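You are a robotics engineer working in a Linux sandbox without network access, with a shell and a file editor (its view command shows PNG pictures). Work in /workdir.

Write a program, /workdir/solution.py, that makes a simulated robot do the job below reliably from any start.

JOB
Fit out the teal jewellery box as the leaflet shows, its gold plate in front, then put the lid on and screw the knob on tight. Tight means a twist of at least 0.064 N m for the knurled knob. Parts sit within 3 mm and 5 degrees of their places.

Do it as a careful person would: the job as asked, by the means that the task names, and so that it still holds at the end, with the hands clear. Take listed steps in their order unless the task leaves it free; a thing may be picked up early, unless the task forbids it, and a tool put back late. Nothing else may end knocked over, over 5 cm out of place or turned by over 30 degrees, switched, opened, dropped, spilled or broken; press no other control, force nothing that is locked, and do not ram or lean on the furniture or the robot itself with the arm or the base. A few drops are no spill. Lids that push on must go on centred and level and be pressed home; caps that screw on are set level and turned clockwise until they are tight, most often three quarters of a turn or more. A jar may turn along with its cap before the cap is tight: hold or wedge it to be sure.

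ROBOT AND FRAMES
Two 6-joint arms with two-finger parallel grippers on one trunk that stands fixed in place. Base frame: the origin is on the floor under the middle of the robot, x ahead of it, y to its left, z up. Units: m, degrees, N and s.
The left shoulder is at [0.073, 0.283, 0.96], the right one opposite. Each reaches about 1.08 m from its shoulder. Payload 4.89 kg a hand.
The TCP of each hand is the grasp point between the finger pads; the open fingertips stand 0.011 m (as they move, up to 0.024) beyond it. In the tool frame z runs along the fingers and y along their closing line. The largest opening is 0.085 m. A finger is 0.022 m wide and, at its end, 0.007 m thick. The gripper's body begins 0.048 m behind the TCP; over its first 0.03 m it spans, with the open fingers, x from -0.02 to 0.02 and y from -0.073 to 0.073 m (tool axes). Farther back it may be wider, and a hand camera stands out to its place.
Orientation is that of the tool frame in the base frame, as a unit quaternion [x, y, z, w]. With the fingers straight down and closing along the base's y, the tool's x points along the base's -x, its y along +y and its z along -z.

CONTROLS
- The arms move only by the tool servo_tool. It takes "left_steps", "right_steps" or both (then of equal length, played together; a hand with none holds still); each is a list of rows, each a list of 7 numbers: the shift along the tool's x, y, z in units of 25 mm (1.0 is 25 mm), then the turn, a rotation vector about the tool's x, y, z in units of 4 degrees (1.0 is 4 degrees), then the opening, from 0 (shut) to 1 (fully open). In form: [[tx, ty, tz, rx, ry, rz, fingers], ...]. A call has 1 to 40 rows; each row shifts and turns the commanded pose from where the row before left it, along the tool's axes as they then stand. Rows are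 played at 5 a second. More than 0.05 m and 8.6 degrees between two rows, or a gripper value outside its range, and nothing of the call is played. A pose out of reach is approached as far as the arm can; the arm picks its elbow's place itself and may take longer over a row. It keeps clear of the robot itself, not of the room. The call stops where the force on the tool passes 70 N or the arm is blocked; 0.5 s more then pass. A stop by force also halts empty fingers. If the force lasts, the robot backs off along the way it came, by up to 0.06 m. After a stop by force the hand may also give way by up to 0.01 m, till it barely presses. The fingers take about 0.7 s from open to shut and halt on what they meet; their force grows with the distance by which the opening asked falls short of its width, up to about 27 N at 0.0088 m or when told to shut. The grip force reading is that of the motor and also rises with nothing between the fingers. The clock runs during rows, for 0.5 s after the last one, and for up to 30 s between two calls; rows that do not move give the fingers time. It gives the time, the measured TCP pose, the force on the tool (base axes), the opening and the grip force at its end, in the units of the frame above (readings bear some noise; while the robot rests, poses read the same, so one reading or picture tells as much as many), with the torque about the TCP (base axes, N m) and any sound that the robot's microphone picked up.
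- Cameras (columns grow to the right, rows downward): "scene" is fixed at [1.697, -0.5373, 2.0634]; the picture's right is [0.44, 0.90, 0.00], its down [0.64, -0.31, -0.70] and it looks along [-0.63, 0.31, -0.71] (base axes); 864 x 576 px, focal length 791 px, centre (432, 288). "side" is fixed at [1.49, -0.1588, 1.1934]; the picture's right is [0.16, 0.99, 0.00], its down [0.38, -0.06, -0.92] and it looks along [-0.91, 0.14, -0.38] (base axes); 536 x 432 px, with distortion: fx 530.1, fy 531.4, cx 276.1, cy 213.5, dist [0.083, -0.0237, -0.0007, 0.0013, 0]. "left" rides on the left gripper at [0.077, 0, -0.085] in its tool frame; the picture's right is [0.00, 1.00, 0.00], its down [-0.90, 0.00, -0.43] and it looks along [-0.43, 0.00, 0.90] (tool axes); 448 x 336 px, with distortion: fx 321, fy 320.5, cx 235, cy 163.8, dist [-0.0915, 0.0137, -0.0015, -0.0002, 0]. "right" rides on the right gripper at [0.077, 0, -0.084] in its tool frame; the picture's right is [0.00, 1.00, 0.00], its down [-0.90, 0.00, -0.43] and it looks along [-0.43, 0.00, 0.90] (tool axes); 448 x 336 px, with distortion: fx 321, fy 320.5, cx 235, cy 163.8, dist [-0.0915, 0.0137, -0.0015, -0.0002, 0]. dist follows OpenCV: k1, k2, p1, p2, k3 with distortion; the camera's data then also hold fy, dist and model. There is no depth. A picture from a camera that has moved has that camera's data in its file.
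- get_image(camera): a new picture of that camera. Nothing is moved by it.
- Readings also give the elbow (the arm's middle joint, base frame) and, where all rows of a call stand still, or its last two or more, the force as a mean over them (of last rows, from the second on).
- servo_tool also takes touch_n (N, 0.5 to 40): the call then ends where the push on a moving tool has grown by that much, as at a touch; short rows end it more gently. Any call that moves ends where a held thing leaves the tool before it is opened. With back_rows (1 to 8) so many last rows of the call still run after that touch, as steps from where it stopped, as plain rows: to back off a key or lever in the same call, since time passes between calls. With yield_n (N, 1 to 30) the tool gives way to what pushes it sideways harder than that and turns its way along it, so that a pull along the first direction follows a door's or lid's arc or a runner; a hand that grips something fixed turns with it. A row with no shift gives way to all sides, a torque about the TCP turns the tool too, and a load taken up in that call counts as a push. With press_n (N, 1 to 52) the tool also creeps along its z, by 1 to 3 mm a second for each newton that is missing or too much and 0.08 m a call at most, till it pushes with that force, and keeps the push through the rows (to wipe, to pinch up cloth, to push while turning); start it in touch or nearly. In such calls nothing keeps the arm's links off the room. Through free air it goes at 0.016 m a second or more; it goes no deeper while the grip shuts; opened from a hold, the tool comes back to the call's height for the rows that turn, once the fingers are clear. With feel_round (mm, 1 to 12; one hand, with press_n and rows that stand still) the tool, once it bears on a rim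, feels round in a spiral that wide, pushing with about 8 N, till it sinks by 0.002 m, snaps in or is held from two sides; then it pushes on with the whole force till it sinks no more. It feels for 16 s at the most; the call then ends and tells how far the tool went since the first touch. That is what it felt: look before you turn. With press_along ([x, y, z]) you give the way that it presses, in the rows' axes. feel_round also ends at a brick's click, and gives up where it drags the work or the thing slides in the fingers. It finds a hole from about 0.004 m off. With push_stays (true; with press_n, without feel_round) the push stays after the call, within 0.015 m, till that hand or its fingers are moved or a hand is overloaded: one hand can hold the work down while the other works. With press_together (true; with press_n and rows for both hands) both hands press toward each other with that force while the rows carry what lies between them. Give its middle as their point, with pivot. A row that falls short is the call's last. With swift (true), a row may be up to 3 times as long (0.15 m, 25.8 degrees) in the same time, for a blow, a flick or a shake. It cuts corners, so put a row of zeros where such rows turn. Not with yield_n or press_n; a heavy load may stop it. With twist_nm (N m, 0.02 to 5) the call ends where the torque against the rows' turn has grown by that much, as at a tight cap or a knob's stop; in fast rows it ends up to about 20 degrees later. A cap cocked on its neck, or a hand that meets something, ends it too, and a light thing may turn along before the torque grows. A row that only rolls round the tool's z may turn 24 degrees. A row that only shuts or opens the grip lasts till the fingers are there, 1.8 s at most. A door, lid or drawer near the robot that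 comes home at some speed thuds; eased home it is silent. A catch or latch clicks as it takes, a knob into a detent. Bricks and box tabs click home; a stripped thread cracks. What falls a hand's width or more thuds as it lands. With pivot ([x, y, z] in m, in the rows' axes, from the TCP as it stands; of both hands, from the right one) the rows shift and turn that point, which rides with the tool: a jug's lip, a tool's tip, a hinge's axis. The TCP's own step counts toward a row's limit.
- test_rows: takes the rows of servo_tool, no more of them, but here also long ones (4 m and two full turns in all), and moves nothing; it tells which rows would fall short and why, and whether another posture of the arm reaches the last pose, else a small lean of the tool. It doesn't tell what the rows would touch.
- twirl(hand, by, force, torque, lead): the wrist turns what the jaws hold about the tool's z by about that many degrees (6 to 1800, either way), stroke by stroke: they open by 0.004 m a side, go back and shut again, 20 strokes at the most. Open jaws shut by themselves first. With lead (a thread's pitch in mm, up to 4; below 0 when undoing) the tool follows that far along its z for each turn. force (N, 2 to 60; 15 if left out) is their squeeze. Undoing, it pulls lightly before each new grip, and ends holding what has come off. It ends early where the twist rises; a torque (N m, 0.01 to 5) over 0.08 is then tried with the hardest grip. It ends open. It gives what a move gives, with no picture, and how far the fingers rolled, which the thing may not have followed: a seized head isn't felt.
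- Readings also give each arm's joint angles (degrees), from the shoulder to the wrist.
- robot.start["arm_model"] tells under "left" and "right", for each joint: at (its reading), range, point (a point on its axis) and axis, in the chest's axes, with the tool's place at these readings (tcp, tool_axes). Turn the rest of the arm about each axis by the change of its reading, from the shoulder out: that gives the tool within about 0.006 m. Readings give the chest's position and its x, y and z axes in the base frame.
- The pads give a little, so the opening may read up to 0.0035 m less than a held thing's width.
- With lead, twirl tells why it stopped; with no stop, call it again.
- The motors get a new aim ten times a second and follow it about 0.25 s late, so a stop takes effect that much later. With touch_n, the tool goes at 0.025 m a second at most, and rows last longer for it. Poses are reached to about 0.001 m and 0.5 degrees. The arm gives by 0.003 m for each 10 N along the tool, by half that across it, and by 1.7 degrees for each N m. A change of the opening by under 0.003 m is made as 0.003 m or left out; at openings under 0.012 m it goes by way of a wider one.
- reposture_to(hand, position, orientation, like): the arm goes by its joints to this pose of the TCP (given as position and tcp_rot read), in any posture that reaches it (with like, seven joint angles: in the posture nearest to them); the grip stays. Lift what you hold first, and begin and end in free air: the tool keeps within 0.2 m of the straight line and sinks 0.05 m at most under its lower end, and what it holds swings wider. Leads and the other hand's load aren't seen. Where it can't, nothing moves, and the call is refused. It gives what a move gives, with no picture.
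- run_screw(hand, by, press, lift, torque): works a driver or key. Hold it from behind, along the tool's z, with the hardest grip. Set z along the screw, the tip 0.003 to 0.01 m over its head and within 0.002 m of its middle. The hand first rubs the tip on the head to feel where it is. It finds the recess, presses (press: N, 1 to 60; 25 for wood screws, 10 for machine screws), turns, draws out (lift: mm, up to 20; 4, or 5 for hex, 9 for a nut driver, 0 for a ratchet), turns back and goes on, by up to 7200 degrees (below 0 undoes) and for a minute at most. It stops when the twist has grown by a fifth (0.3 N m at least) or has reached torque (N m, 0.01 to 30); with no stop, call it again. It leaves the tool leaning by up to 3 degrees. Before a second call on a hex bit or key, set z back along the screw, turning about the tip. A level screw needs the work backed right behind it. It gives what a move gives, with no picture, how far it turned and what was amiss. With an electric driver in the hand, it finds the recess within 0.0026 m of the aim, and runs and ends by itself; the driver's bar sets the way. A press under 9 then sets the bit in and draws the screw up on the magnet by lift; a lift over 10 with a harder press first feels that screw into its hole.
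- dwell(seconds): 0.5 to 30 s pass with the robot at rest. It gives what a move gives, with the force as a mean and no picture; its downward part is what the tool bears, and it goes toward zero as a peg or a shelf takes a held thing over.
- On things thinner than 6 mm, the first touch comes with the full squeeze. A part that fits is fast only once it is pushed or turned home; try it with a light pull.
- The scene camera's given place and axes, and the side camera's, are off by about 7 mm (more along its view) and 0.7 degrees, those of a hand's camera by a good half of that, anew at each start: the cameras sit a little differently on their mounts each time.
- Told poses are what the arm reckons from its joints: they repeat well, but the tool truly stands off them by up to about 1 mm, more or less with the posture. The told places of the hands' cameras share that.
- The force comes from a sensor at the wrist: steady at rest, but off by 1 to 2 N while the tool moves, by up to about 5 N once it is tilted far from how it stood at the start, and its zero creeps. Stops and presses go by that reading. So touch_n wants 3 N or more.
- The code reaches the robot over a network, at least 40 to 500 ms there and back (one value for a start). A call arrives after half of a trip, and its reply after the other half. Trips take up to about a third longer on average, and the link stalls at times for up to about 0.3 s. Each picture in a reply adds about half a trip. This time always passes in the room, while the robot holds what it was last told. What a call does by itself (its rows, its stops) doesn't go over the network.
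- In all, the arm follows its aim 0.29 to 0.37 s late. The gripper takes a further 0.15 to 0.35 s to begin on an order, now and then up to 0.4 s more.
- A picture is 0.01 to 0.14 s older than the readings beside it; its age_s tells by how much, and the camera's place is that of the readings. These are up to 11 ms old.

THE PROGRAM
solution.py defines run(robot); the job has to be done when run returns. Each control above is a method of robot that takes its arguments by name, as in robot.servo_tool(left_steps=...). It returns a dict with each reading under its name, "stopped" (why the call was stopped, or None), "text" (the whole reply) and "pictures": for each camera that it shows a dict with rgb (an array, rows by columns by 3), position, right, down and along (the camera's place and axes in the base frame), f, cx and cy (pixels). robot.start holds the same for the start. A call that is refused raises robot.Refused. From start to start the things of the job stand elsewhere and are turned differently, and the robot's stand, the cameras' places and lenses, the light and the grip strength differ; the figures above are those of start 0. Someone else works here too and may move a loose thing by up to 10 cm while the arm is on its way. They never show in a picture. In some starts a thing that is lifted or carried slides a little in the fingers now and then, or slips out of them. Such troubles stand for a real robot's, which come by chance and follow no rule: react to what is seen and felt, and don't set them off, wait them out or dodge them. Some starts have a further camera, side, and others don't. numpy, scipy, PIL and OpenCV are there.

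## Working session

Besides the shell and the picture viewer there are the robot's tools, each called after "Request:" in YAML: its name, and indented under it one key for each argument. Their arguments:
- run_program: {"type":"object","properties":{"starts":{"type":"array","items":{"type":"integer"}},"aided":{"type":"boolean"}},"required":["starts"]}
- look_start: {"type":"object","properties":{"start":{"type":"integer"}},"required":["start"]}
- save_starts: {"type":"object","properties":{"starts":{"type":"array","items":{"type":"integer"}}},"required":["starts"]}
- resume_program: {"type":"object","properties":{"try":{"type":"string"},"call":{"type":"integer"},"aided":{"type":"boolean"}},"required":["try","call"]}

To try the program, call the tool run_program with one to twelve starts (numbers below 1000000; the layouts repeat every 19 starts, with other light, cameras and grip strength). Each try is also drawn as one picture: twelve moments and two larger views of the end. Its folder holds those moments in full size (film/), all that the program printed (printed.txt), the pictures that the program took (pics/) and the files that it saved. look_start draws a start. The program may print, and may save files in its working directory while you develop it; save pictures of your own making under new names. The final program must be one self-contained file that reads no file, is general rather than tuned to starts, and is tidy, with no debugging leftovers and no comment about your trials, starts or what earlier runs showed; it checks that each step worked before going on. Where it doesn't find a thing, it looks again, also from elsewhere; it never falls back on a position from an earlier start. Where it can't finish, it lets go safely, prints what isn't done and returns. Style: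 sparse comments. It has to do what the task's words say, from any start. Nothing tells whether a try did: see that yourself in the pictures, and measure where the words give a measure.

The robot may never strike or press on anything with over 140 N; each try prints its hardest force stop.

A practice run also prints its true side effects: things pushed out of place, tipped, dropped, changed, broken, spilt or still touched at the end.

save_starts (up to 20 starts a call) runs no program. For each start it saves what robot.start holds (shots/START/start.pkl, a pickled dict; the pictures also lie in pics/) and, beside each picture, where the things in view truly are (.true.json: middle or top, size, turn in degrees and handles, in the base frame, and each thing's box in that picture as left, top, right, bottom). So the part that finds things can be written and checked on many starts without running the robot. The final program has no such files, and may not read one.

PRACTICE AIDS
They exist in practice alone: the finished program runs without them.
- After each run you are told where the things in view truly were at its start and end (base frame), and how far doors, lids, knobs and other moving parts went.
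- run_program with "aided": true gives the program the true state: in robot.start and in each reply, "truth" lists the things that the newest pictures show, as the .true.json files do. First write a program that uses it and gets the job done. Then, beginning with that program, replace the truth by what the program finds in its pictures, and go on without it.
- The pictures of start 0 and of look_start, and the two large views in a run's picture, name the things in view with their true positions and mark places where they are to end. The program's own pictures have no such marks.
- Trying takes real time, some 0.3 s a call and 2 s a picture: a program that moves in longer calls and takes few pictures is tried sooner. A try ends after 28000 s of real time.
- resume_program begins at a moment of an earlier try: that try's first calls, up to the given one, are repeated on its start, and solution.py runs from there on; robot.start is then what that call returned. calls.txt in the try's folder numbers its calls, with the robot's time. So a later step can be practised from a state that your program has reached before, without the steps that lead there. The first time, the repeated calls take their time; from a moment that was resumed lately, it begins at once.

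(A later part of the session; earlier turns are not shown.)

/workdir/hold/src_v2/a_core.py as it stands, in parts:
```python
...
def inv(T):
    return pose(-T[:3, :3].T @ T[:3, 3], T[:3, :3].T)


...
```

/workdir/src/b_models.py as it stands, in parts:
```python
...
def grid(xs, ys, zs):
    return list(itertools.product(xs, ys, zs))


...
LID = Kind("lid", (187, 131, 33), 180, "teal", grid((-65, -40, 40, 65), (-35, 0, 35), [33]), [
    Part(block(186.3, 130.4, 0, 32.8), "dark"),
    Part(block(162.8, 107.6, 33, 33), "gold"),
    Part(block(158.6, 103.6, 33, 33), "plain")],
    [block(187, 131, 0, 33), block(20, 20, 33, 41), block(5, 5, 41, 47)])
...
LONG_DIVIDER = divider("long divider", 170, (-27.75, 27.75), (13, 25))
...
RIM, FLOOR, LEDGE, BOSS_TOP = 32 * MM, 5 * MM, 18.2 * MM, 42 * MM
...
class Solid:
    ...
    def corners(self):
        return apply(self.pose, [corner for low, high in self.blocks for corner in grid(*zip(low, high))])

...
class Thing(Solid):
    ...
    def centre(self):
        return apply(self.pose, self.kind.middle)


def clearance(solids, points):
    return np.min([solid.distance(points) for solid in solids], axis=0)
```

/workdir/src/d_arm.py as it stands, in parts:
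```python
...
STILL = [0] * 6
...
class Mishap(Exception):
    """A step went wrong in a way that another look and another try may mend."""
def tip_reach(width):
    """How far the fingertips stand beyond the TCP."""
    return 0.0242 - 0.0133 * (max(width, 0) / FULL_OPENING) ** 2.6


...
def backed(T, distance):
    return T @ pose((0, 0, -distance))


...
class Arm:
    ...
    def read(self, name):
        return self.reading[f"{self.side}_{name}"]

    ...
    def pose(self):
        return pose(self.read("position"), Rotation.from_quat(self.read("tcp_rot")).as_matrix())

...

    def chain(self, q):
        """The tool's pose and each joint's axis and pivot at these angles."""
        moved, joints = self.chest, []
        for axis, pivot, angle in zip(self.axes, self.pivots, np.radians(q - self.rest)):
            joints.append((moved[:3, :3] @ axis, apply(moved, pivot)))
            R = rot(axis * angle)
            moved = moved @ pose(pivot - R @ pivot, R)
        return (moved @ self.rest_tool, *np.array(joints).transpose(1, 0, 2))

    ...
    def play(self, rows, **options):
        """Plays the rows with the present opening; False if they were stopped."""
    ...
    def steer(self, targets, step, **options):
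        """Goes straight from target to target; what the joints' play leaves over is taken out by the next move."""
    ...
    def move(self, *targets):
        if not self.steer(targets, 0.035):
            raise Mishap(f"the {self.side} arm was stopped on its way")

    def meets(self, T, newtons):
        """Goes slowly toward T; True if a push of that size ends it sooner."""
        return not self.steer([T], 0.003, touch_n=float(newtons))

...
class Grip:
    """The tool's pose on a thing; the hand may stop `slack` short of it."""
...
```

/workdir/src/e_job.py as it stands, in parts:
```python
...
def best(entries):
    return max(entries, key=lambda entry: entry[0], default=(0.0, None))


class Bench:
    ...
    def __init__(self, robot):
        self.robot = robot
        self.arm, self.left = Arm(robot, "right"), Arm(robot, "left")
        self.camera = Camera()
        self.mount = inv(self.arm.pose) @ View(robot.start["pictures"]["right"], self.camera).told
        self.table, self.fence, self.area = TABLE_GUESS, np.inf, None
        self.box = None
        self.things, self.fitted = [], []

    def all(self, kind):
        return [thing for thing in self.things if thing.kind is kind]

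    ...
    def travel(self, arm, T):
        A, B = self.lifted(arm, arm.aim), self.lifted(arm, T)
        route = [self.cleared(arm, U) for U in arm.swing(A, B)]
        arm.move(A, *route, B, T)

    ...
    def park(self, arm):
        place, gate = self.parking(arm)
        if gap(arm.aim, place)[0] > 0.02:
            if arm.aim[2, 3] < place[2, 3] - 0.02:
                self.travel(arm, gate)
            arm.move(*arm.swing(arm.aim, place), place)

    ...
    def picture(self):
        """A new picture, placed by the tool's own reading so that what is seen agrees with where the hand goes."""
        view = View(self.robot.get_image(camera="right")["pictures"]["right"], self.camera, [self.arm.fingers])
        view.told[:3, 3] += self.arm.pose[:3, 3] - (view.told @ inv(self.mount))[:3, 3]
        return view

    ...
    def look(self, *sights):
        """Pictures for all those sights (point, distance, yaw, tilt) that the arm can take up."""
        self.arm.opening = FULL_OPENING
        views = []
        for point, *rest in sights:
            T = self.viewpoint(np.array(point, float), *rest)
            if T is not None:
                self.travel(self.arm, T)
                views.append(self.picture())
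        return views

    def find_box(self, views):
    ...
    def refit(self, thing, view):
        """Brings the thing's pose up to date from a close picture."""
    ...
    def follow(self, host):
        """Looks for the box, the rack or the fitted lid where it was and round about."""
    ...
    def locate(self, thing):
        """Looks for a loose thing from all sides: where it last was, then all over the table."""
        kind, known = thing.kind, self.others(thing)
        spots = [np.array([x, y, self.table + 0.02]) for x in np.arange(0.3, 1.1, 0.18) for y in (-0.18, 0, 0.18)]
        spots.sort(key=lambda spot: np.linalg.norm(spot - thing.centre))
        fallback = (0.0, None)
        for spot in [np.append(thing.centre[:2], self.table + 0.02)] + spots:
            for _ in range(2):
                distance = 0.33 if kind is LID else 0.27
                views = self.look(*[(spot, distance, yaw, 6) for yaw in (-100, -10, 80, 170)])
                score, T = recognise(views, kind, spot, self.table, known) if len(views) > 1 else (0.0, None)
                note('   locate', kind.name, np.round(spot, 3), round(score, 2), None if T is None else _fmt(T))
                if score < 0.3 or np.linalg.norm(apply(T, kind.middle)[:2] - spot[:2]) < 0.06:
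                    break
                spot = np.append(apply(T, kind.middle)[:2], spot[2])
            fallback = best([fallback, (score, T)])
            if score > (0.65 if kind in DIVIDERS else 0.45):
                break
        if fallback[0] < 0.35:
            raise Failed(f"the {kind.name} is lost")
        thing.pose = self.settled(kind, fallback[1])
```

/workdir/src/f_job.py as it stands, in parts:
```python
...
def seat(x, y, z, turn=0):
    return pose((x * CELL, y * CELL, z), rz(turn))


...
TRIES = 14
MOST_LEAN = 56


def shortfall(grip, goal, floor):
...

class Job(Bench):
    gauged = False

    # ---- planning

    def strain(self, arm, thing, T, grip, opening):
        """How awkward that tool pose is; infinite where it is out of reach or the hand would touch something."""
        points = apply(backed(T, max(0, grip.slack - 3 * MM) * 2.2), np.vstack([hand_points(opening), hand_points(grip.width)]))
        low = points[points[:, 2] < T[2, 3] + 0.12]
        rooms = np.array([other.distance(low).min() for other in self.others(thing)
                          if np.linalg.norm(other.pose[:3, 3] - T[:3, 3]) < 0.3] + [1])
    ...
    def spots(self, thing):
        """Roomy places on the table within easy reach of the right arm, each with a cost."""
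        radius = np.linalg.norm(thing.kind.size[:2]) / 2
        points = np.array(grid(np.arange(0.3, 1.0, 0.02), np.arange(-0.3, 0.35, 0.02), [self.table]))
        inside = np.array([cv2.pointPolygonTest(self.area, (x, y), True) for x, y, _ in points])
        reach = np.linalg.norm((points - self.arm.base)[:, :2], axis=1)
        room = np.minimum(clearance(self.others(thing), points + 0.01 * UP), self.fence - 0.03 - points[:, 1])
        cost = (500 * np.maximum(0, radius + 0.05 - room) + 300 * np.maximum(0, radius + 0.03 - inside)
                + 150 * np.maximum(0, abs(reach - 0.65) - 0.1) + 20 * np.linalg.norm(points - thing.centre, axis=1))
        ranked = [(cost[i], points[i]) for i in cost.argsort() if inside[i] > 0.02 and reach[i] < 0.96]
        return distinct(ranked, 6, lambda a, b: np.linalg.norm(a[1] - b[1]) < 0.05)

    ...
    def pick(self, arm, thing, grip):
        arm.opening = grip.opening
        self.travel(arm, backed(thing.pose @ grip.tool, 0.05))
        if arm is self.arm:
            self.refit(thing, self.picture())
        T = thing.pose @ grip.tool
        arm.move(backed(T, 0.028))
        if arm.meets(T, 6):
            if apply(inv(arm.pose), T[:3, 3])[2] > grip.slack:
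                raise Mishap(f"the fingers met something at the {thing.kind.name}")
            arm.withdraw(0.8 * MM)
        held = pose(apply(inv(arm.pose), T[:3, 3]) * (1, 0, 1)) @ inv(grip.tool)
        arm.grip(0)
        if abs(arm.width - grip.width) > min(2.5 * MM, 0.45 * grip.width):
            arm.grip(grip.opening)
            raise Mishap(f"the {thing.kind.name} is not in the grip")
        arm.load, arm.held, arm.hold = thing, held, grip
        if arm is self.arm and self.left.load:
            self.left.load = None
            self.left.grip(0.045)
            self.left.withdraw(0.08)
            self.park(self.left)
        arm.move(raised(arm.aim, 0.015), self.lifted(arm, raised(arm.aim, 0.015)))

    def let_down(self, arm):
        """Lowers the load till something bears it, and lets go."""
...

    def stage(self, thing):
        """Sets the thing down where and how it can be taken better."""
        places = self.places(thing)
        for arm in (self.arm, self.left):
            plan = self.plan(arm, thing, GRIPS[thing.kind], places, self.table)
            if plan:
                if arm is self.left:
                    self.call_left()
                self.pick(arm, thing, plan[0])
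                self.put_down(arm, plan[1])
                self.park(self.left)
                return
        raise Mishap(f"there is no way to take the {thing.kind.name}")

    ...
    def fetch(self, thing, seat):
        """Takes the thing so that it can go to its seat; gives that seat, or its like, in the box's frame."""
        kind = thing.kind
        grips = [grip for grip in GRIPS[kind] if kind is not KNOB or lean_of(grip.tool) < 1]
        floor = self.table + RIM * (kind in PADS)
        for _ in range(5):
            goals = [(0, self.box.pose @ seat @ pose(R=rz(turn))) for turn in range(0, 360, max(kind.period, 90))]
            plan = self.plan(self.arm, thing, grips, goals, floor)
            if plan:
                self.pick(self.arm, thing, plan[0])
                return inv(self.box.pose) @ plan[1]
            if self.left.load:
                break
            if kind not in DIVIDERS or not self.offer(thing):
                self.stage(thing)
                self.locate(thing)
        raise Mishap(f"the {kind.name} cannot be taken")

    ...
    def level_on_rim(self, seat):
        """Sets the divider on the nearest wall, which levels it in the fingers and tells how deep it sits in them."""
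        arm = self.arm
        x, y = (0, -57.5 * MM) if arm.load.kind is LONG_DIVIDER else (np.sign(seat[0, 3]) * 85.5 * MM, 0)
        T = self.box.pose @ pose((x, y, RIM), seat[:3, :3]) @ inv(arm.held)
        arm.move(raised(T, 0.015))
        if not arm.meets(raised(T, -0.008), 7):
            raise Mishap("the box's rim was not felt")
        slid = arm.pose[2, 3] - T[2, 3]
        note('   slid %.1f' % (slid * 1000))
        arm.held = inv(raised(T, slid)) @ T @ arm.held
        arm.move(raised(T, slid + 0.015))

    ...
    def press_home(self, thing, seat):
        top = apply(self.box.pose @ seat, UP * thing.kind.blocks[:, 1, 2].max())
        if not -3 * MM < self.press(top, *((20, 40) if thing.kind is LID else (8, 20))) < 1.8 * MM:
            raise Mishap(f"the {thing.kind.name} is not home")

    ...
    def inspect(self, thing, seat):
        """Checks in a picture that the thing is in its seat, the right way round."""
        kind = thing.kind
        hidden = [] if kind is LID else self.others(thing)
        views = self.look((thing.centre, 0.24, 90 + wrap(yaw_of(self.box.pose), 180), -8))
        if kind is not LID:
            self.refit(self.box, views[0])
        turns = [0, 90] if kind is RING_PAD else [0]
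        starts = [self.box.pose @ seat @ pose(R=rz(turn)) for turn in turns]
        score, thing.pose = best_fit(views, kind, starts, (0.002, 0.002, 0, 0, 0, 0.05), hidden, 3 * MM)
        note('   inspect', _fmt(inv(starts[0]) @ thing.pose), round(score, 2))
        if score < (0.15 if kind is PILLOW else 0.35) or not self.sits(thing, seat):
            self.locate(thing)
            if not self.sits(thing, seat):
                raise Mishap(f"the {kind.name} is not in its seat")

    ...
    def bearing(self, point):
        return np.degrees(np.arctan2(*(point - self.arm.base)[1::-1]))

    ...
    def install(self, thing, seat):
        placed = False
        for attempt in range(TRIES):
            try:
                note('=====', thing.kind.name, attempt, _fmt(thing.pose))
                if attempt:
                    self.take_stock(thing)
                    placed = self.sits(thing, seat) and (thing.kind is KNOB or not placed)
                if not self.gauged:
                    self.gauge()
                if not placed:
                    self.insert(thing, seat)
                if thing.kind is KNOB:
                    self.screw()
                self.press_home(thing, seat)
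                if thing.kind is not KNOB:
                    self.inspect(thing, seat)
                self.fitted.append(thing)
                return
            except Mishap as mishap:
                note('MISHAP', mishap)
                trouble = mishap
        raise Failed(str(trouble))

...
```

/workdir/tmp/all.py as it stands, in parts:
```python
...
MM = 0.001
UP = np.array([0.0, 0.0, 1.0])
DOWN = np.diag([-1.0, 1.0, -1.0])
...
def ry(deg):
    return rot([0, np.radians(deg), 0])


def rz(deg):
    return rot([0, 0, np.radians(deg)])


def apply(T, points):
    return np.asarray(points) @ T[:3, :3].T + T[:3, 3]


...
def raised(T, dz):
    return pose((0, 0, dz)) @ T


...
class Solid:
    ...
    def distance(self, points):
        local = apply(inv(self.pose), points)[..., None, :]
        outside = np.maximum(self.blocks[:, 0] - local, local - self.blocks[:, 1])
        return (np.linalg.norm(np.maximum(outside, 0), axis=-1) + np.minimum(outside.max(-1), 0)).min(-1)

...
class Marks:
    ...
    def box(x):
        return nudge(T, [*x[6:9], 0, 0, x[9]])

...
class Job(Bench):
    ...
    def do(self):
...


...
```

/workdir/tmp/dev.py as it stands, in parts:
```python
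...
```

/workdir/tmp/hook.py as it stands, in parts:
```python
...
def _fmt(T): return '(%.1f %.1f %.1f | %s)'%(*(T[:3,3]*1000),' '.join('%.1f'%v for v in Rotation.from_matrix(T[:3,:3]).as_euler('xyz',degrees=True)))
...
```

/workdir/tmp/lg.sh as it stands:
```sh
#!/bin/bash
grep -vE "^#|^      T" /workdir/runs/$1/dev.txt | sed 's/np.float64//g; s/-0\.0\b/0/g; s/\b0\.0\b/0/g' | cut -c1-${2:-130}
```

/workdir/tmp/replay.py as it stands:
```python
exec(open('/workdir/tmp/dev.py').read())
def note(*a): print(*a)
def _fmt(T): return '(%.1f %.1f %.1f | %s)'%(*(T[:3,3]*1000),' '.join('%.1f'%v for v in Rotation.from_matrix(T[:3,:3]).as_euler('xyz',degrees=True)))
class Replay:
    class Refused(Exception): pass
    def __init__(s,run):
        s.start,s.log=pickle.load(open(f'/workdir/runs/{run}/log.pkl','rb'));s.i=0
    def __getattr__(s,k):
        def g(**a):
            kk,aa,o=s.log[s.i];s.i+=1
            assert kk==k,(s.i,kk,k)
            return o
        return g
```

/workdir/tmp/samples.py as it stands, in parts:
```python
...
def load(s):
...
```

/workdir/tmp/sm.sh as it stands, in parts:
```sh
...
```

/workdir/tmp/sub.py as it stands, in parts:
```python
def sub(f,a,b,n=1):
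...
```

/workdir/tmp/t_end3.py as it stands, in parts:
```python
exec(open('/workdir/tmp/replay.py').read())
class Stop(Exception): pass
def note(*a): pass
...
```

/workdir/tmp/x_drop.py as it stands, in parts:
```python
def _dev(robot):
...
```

View /workdir/tmp/a.png

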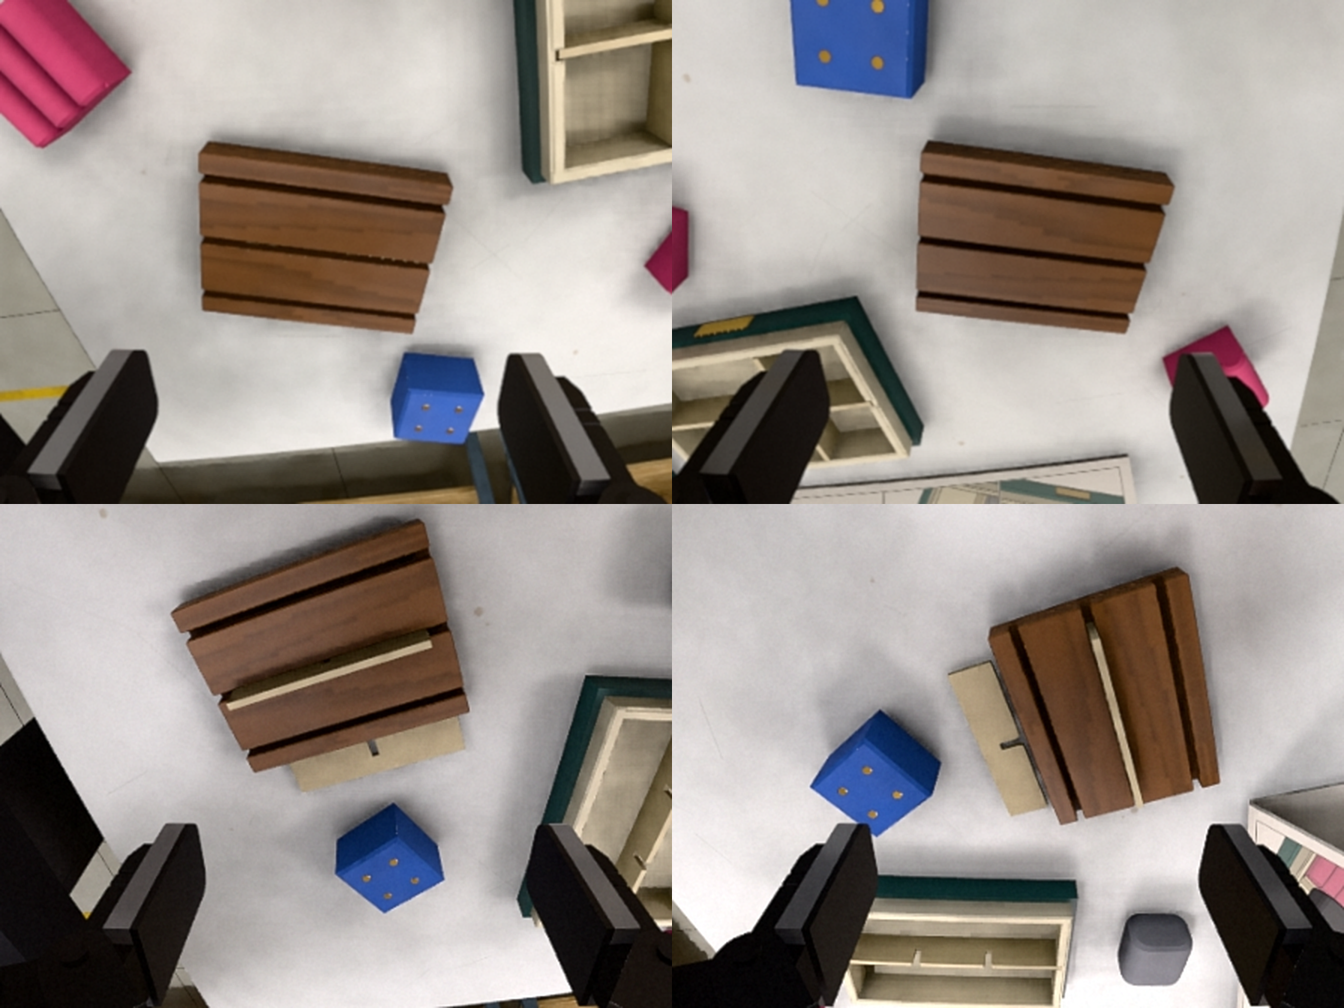

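```bash
cd /workdir && python3 - <<'E'
exec(open('tmp/sub.py').read())
sub('f_job.py','''    def stage(self, thing):
        """Sets the thing down where and how it can be taken better."""
''','''    def slide(self, thing, top, shifts):
        """Presses on the thing there with shut fingers and draws it by the first of the shifts that has a free way."""
        arm, skin = self.arm, apply(thing.pose, thing.kind.skin)
        others = [other for other in self.others(thing) if thing is not self.box or other not in self.fitted]
        least = min(clearance(others, skin).min(), 4 * MM) - 1.5 * MM
        shift = next((shift for shift in shifts if all(
            clearance(others, skin + share * shift).min() > least for share in np.linspace(0.1, 1, 10))), None)
        tools = [backed(pose(top, rz(self.bearing(top)) @ ry(-lean) @ rz(turn) @ DOWN), tip_reach(0))
                 for lean in range(0, 50, 10) for turn in range(-90, 91, 30)]
        ease, T = best((-self.strain(arm, thing, raised(T, 0.006), Grip(T, 0, 0), 0), T) for T in tools)
        note('   slide', thing.kind.name, None if shift is None else np.round(shift, 3), ease, _fmt(T))
        if shift is None or np.isinf(ease):
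            return False
        arm.opening = 0.0
        self.travel(arm, raised(T, 0.03))
        if arm.meets(raised(T, -0.012), 5):
            arm.play([STILL] * 3, press_n=8.0, press_along=list(-T[2, :3]))
            arm.steer([pose(shift) @ arm.aim], 0.004, press_n=8.0, press_along=list(-T[2, :3]))
        arm.move(raised(arm.pose, 0.03))
        return True

    def make_room(self, thing):
        """Slides a thing that no finger can get beside to where it lies more freely."""
        skin, others = apply(thing.pose, thing.kind.skin[::2]), self.others(thing)

        def merit(shift):
            x, y, _ = middle = thing.centre + shift
            room = min(clearance(others, skin + shift).min(), cv2.pointPolygonTest(self.area, (x, y), True), 0.03)
            return room - 0.1 * np.linalg.norm(shift) - 0.3 * max(0, self.arm.range_to(middle) - 0.85)

        shifts = sorted((shift for shift in SHIFTS if merit(shift) > merit(0 * UP) + 2 * MM), key=merit, reverse=True)
        rise = np.min(thing.kind.size / 2 / (np.abs(thing.pose[2, :3]) + 1e-6))
        if not self.slide(thing, thing.centre + rise * UP, shifts):
            raise Mishap(f"there is no way to take the {thing.kind.name}")

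    def bring_near(self):
        """Draws the box back if it stands too far off for an upright hand, or too near the leaflet."""
        def excess(shift):
            return max(self.arm.range_to(self.box.centre + shift) - 0.845,
                       self.box.corners[:, 1].max() + shift[1] - self.fence + 0.01)

        for _ in range(3):
            top = self.fitted[-1].top if self.fitted else apply(self.box.pose, UP * FLOOR)
            if excess(0 * UP) < 0 or not self.slide(self.box, top, [shift for shift in SHIFTS if excess(shift) < -0.015]):
                return
            self.follow(self.fitted[-1] if self.all(LID)[0] in self.fitted else self.box)

    def stage(self, thing):
        """Sets the thing down where and how it can be taken better; False if neither hand can take it."""
''')
sub('f_job.py','''                self.park(self.left)
                return
        raise Mishap(f"there is no way to take the {thing.kind.name}")
''','''                self.park(self.left)
                return True
        return False
''')
sub('f_job.py','''                self.stage(thing)
                self.locate(thing)''','''                if not self.stage(thing):
                    self.make_room(thing)
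                self.locate(thing)''')
sub('f_job.py','''MOST_LEAN = 56
''','''MOST_LEAN = 56
SHIFTS = sorted(np.array(grid(range(-12, 13), range(-12, 13), [0])) * 0.01, key=np.linalg.norm)
''')
sub('f_job.py','''                if not self.gauged:
''','''                self.bring_near()
                if not self.gauged:
''')
sub('f_job.py','''        top = apply(self.box.pose @ seat, UP * thing.kind.blocks[:, 1, 2].max())
''','''        top = Thing(thing.kind, self.box.pose @ seat).top
''')
sub('b_models.py','''        return apply(self.pose, self.kind.middle)
''','''        return apply(self.pose, self.kind.middle)

    @property
    def top(self):
        return apply(self.pose, UP * self.blocks[:, 1, 2].max())
''')
sub('d_arm.py','''    def chain(self, q):''','''    def range_to(self, points):
        return np.linalg.norm((points - self.base)[..., :2], axis=-1)

    def chain(self, q):''')
sub('f_job.py','''reach = np.linalg.norm((points - self.arm.base)[:, :2], axis=1)''','''reach = self.arm.range_to(points)''')
sub('f_job.py','''        x, y = (0, -57.5 * MM) if arm.load.kind is LONG_DIVIDER else (np.sign(seat[0, 3]) * 85.5 * MM, 0)
        T = self.box.pose @ pose((x, y, RIM), seat[:3, :3]) @ inv(arm.held)
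''','''        wall = np.array((0, 57.5, 0) if arm.load.kind is LONG_DIVIDER else (85.5, 0, 0)) * MM
        wall = min(wall, -wall, key=lambda point: arm.range_to(apply(self.box.pose, point)))
        T = self.box.pose @ pose(wall + UP * RIM, seat[:3, :3]) @ inv(arm.held)
''')
sub('f_job.py','Sets the divider on the nearest wall,','Sets the divider on a wall,')
sub('e_job.py','''            if T is not None:
                self.travel(self.arm, T)
                views.append(self.picture())
''','''            if T is not None:
                with contextlib.suppress(Mishap):
                    self.travel(self.arm, T)
                    views.append(self.picture())
''')
sub('e_job.py','''                break
        if fallback[0] < 0.35:
''','''                break
        else:
            self.vain_searches += 1
        if fallback[0] < 0.35 or self.vain_searches > 2:
''')
sub('e_job.py','''        self.things, self.fitted = [], []
''','''        self.things, self.fitted = [], []
        self.gauged, self.vain_searches = False, 0
''')
sub('f_job.py','''class Job(Bench):
    gauged = False
''','''class Job(Bench):
''')
sub('f_job.py','''        if kind is not LID:
            self.refit(self.box, views[0])
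        turns''','''        if not views:
            raise Mishap(f"the {kind.name} cannot be seen")
        if kind is not LID:
            self.refit(self.box, views[0])
        turns''')
E
cat > tmp/s_57.py <<'E'
SALT=1;STOP=3
def SCRIPT(rng):
    U=rng.uniform
    t=[(i,U(0.05,1.0),rng.choice([0,0,25,-25]) if i!=7 else 0) for i in range(9) if rng.random()<0.7]
    return t
E
./build.sh x_drop s_57
```

```text
(no output)
```

Request:
run_program:
  starts: [7,5]
  aided: true

```text
start 7: the program ran to its end; ended at 401 s after 176 calls; force stops 0; side effects: none; picture: runs/026_start7/film.png
truly, at the start (base frame, m): teal jewellery box middle [0.666, 0.125, 0.756], turned 110.0 degrees; long divider middle [0.442, 0.197, 0.761], turned 9.0 degrees; short divider middle [0.453, 0.124, 0.761], turned 9.0 degrees; short divider middle [0.447, 0.161, 0.761], turned 9.0 degrees; ring pad middle [0.417, -0.09, 0.758], turned 159.0 degrees; ring pad middle [0.925, -0.059, 0.758], turned 161.0 degrees; watch pillow middle [0.757, -0.038, 0.758], turned 16.0 degrees; earring pad middle [0.535, -0.089, 0.758], turned 103.0 degrees; teal box lid middle [0.939, 0.085, 0.763], turned -20.0 degrees; knurled knob middle [0.788, -0.101, 0.749], turned -145.0 degrees; leaflet middle [0.736, 0.393, 0.873], turned -2.0 degrees; divider rack middle [0.447, 0.161, 0.749], turned 9.0 degrees
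truly, at the end (base frame, m): teal jewellery box middle [0.666, 0.123, 0.756], turned 109.0 degrees; long divider middle [0.667, 0.123, 0.758], turned 109.0 degrees; short divider middle [0.676, 0.097, 0.758], turned 20.0 degrees; short divider middle [0.658, 0.149, 0.758], turned 20.0 degrees; ring pad middle [0.417, -0.09, 0.758], turned 159.0 degrees; ring pad middle [0.925, -0.059, 0.758], turned 161.0 degrees; watch pillow middle [0.757, -0.038, 0.758], turned 16.0 degrees; earring pad middle [0.535, -0.089, 0.758], turned 103.0 degrees; teal box lid middle [0.939, 0.085, 0.763], turned -20.0 degrees; knurled knob middle [0.788, -0.101, 0.749], turned -145.0 degrees

start 5: the program ran to its end; ended at 887 s after 310 calls; force stops 0; side effects: none; picture: runs/026_start5/film.png
truly, at the start (base frame, m): teal jewellery box middle [0.602, 0.058, 0.756], turned 78.0 degrees; long divider middle [0.409, 0.236, 0.761], turned 9.0 degrees; short divider middle [0.42, 0.163, 0.761], turned 9.0 degrees; short divider middle [0.414, 0.199, 0.761], turned 9.0 degrees; ring pad middle [0.664, -0.118, 0.758], turned -105.0 degrees; ring pad middle [0.931, -0.104, 0.758], turned -107.0 degrees; watch pillow middle [0.628, 0.214, 0.758], turned 167.0 degrees; earring pad middle [0.427, 0.057, 0.758], turned 121.0 degrees; teal box lid middle [0.867, 0.082, 0.763], turned -165.0 degrees; knurled knob middle [0.757, -0.085, 0.749], turned 55.0 degrees; leaflet middle [0.707, 0.39, 0.873], turned 3.0 degrees; divider rack middle [0.414, 0.199, 0.749], turned 9.0 degrees
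truly, at the end (base frame, m): teal jewellery box middle [0.602, 0.057, 0.756], turned 78.0 degrees; long divider middle [0.602, 0.057, 0.758], turned 78.0 degrees; short divider middle [0.417, 0.124, 0.742], turned 9.0 degrees; short divider middle [0.414, 0.199, 0.761], turned 9.0 degrees; ring pad middle [0.664, -0.118, 0.758], turned -105.0 degrees; ring pad middle [0.931, -0.104, 0.758], turned -107.0 degrees; watch pillow middle [0.628, 0.214, 0.758], turned 167.0 degrees; earring pad middle [0.427, 0.057, 0.758], turned 121.0 degrees; teal box lid middle [0.867, 0.082, 0.763], turned -165.0 degrees; knurled knob middle [0.757, -0.085, 0.749], turned 55.0 degrees
Stopped: there is no way to take the short divider. Not fitted: short divider, short divider
```

```bash
cd /workdir; tmp/sm.sh 026 | cut -c1-700; grep -vE "pic right" runs/026_start5/dev.txt | awk '/INJECT/{n++} n>=2' | sed 's/np.float64//g' | cut -c1-220 | grep -E -A7 "slide" | head -40; grep -E "box|INJECT" runs/026_start7/dev.txt | cut -c1-120 | head
```

```text
026_start5 |ld 0.3![the long divider has slipped out]|ld1 loc0.93s 0.0 i0.81|sd![the short divider has slipped out]|sd1 loc0.97 R:inf  L:inf  R:inf  L:inf s![there is no way to take the short divider]|sd2 loc0.97 R:inf  L:inf  R:inf  L:inf s![there is no way to take the short divider]|sd3 loc0.98 R:inf  L:inf  R:inf  L:inf s![there is no way to take the short divider]|sd4 loc0.97 R:inf  L:inf  R:inf  L:inf s![there is no way to take the short divider]|sd5 loc0.93 R:inf  L:inf  R:inf  L:inf s![there is no way to take the short divider]|sd6 loc0.97 R:inf  L:inf  R:inf  L:inf s![there is no way to take the short divider]|sd7 loc0.97 R:inf  L:inf  R:inf  L:inf s![there is no way to take the shor
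026_start7 |ld -0.4s 0.1 i0.92|sd![the short divider has slipped out]|sd1 loc0.97s 0.1 i0.6|sd![the short divider has slipped out]|sd1 loc0.83 R:inf  L:99 s 0.2 i0.6 cpu 22.55
   slide short divider None 1.2147249117344838 (416.4 124.8 767.9 | -180.0 0.0 -93.2)
MISHAP there is no way to take the short divider
===== short divider 2 (418.4 111.9 741.7 | 90.0 0.0 -170.9)
#108 t=259.8 r servo n=30  [0.5666, 0.058, 1.0051] F [0.3, 0.0, -0.2] M [-0.01, 0.05, -0.01] w 0.0848 0.0 
#110 t=264.5 r servo n=18  [0.6009, 0.0227, 1.0055] F [-1.0, 1.2, -0.2] M [-0.18, -0.16, 0.04] w 0.0848 0.0 
   follow box (-0.0 0.0 0.0 | 0.0 0.0 0.0) 0.98
#112 t=269.3 r servo n=18  [0.3783, 0.2006, 0.9973] F [-0.1, 0.1, -0.7] M [-0.02, -0.01, 0.01] w 0.0848 0.1 
#114 t=274.0 r servo n=18  [0.4134, 0.1646, 0.9981] F [-0.7, 0.7, -0.4] M [-0.12, -0.11, 0.02] w 0.0848 0.0 
--
   slide short divider None 1.468924648220681 (416.4 124.8 767.9 | -180.0 0.0 -93.2)
MISHAP there is no way to take the short divider
===== short divider 3 (418.4 112.0 741.7 | 90.0 -0.0 -170.8)
#124 t=308.7 r servo n=30  [0.5671, 0.0575, 1.0052] F [0.0, 0.3, -0.9] M [-0.05, 0.02, -0.01] w 0.0848 0.0 
#126 t=313.4 r servo n=18  [0.6005, 0.023, 1.0055] F [-0.6, 0.8, 0.1] M [-0.13, -0.11, 0.01] w 0.0848 0.0 
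   follow box (-0.1 -0.0 0.0 | 0.0 0.0 0.0) 0.98
#128 t=318.3 r servo n=18  [0.3793, 0.2005, 0.9975] F [0.7, 0.4, -0.4] M [-0.06, 0.09, 0.0] w 0.0848 0.1 
#130 t=323.0 r servo n=18  [0.4126, 0.1658, 0.9978] F [-0.8, 0.9, -0.2] M [-0.14, -0.12, 0.01] w 0.0848 0.2 
--
   slide short divider None 1.246684341201465 (416.4 124.7 767.9 | -180.0 0.0 -93.2)
MISHAP there is no way to take the short divider
===== short divider 4 (418.4 111.9 741.7 | -90.0 0.0 9.2)
#140 t=357.5 r servo n=30  [0.5668, 0.0578, 1.006] F [-0.1, 0.0, -0.3] M [-0.03, -0.01, -0.02] w 0.0848 0.0 
#142 t=362.2 r servo n=18  [0.6005, 0.0226, 1.005] F [-0.7, 0.9, -0.2] M [-0.14, -0.11, 0.01] w 0.0848 0.1 
   follow box (0.1 0.1 0.0 | 0.0 0.0 0.0) 0.97
#144 t=367.1 r servo n=18  [0.3793, 0.2005, 0.9973] F [0.6, -0.3, -0.4] M [0.02, 0.07, -0.02] w 0.0848 0.0 
#146 t=371.8 r servo n=18  [0.4133, 0.1648, 0.9977] F [-0.6, 0.3, -0.2] M [-0.05, -0.12, 0.01] w 0.0848 0.1 
--
   slide short divider None 1.1520109378257155 (416.5 124.8 767.9 | -180.0 0.0 -93.2)
MISHAP there is no way to take the short divider
===== short divider 5 (418.5 112.0 741.7 | -90.0 0.0 9.1)
#156 t=405.6 r servo n=30  [0.5665, 0.0583, 1.0056] F [-0.1, 0.4, -0.5] M [-0.07, 0.01, -0.03] w 0.0848 0.0 
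#158 t=410.3 r servo n=18  [0.6004, 0.0233, 1.0058] F [-0.8, 0.8, -0.2] M [-0.15, -0.12, 0.01] w 0.0848 0.0 
   follow box (-0.0 -0.1 0.0 | 0.0 0.0 -0.0) 0.98
#160 t=415.1 r servo n=18  [0.3787, 0.2009, 0.9981] F [0.3, -0.4, -0.6] M [0.07, 0.03, -0.02] w 0.0848 0.2 
#162 t=419.8 r servo n=18  [0.413, 0.165, 0.998] F [-0.9, 1.3, -0.5] M [-0.2, -0.15, 0.04] w 0.0848 0.0 
--
   slide short divider None 1.5179285901214081 (416.4 124.5 768.4 | -180.0 0.0 -93.2)
MISHAP there is no way to take the short divider
===== short divider 6 (418.5 111.6 741.4 | -86.8 0.2 9.1)
#172 t=454.4 r servo n=30  [0.5673, 0.0577, 1.0052] F [0.1, 0.0, -0.1] M [-0.01, -0.01, -0.02] w 0.0848 0.0 
   box (666.8 124.8 740.1 | 0.0 0.0 109.7) 0.96
   refit box (0.5 0.3 0.0 | 0.0 0.0 0.0) 0.97 1.0
   refit box (-0.1 -0.4 0.0 | 0.0 0.0 -0.0) 0.98 1.0
   refit box (-1.6 -0.4 0.0 | 0.0 0.0 -0.0) 0.93 1.0
INJECT short divider (440.2 110.8 808.3 | 0.0 0.0 8.7)
   follow box (-0.2 0.1 0.0 | 0.0 0.0 0.0) 0.98
   refit box (0.2 0.1 0.0 | 0.0 0.0 0.0) 0.98 1.0
   refit box (0.0 -0.2 0.0 | 0.0 0.0 0.0) 0.97 1.0
      T teal jewellery box 1 [0.666, 0.123, 0.756] 109.0 tilt 0 in right [16. 28. 47.]
   refit box (-0.4 0.9 0.0 | 0.0 0.0 -0.3) 0.98 1.0
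```

```bash
cd /workdir && cat > tmp/t_s.py <<'E'
exec(open('/workdir/tmp/replay.py').read())
class Stop(Exception): pass
def note(*a): pass
r=Replay('026_start5')
def mr(self,thing):
    self.robot=self.arm.robot=self.left.robot=None
    pickle.dump(dict(things=[(t.kind.name,t.pose) for t in self.things],i=self.things.index(thing),area=self.area,fence=self.fence,table=self.table),open('/workdir/tmp/st5.pkl','wb'))
    skin, others = apply(thing.pose, thing.kind.skin[::2]), self.others(thing)
    for o in others: print(o.kind.name,round(o.distance(skin).min()*1000,1))
    for y in range(4,-9,-1):
        print(y,' '.join('%4.0f'%(1000*min(clearance(others,skin+(x/100,y/100,0)).min(),cv2.pointPolygonTest(self.area,tuple((thing.centre+(x/100,y/100,0))[:2]),True))) for x in range(-12,13,1)))
    raise Stop
Job.make_room=mr
exec(open('/workdir/tmp/x_drop.py').read());exec(open('/workdir/tmp/s_57.py').read());_run=lambda r:Job(r).do()
try: _dev(r)
except Stop: pass
E
python3 tmp/t_s.py 2>&1 | tail -24
```

```text
lid 288.2
divider rack 13.3
ring pad 484.0
ring pad 271.5
watch pillow 141.0
earring pad 22.6
knob 338.8
box 75.5
short divider 62.8
long divider 138.4
4  -47  -38  -29  -19  -10   -4   -4   -4   -4   -4   -4   -4   -3   -2   -0   -0   -0   -0   -0   -0   -0   -1   -1   -1   -1
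3  -51  -42  -32  -23  -14   -4   -3   -1   -0   -0   -0   -0   -0   -0   -0   -0   -0   -0   -0   -0   -0   -1   -1   -1   -1
2  -55  -45  -36  -27  -17   -8   -0   -0   -0   -0   -0   -0   -0   -0   -0   -0   -0    1    3    4    1   -1   -1   -1   -1
1  -58  -49  -40  -30  -21  -12   -3   -0   -0   -0    0    2    3    5    6    8   10   11   13    9   -1   -1   -1   -1   -1
0  -62  -53  -43  -34  -25  -16   -7    2    7    9   10   12   13   15   16   18   16   15   13    7   -1   -1   -1   -1   -1
-1  -66  -57  -48  -39  -30  -21  -12   -3    6   15   16   14   13   11    9    8    6    5    3    2   -1   -1   -1   -1   -2
-2  -70  -61  -52  -43  -34  -25  -16   -7    2    8    6    4    3    2    0   -1   -1   -2   -3   -4   -1   -1   -1   -1   -2
-3  -74  -65  -56  -47  -38  -29  -20  -11   -2    0   -0   -1   -1   -2   -2   -3   -3   -4   -4   -4   -1   -1   -1   -1   -2
-4  -79  -70  -61  -52  -43  -34  -25  -16   -7   -2   -1   -2   -2   -3   -3   -3   -4   -4   -4   -4   -4   -1   -1   -1   -2
-5  -83  -74  -65  -56  -47  -38  -29  -20  -11   -4   -2   -2   -2   -3   -3   -3   -4   -4   -4   -4   -4   -2   -1   -1   -2
-6  -87  -78  -69  -60  -51  -42  -33  -24  -15   -6   -3   -2   -2   -3   -3   -3   -3   -4   -4   -4   -3   -1   -1   -2   -2
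-7  -92  -83  -74  -65  -56  -47  -38  -29  -20  -11   -4   -1   -2   -2   -3   -3   -3   -3   -4   -1   -1   -1   -1   -2   -2
-8  -96  -87  -78  -69  -60  -51  -42  -34  -25  -17   -8   -1   -2   -2   -2   -1   -1    0    0   -1   -1   -1   -1   -2   -2
```

```bash
cd /workdir && cat build.sh && wc -l src/* && ls tmp | head -100 && ls runs | tail -20
```

```text
#!/bin/bash
cd /workdir
cat src/*.py > solution.py
if [ "$1" != final ]; then cat tmp/hook.py >> solution.py; for f in "$@"; do cat tmp/$f.py >> solution.py; done; fi
python3 -m py_compile solution.py
   74 src/a_core.py
  160 src/b_models.py
  530 src/c_vision.py
  231 src/d_arm.py
  246 src/e_job.py
  527 src/f_job.py
 1768 total
a.png
all.py
b.png
base.py
c.png
col.py
dev.py
dr.py
hook.py
leaf.py
lg.sh
m0.png
m1.png
m2.png
m2.py
m3.py
meas.py
mont.py
o.png
o1.txt
o2.txt
pics.py
replay.py
s_57.py
s_all.py
s_div.py
samples.py
sm.sh
st5.pkl
sub.py
t_end.py
t_end2.py
t_end3.py
t_k9.py
t_m.py
t_one.py
t_p.py
t_r.py
t_rec.py
t_s.py
x_data.py
x_drop.py
x_first.py
x_knob.py
x_slip.py
x_stat.py
x_survey.py
x_touch.py
022_start0
022_start1
022_start10
022_start13
022_start6
022_start9
023_start0
023_start1
023_start10
023_start13
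023_start9
024_start2
024_start3
024_start4
025_start11
025_start5
025_start7
025_start8
026_start5
026_start7
```

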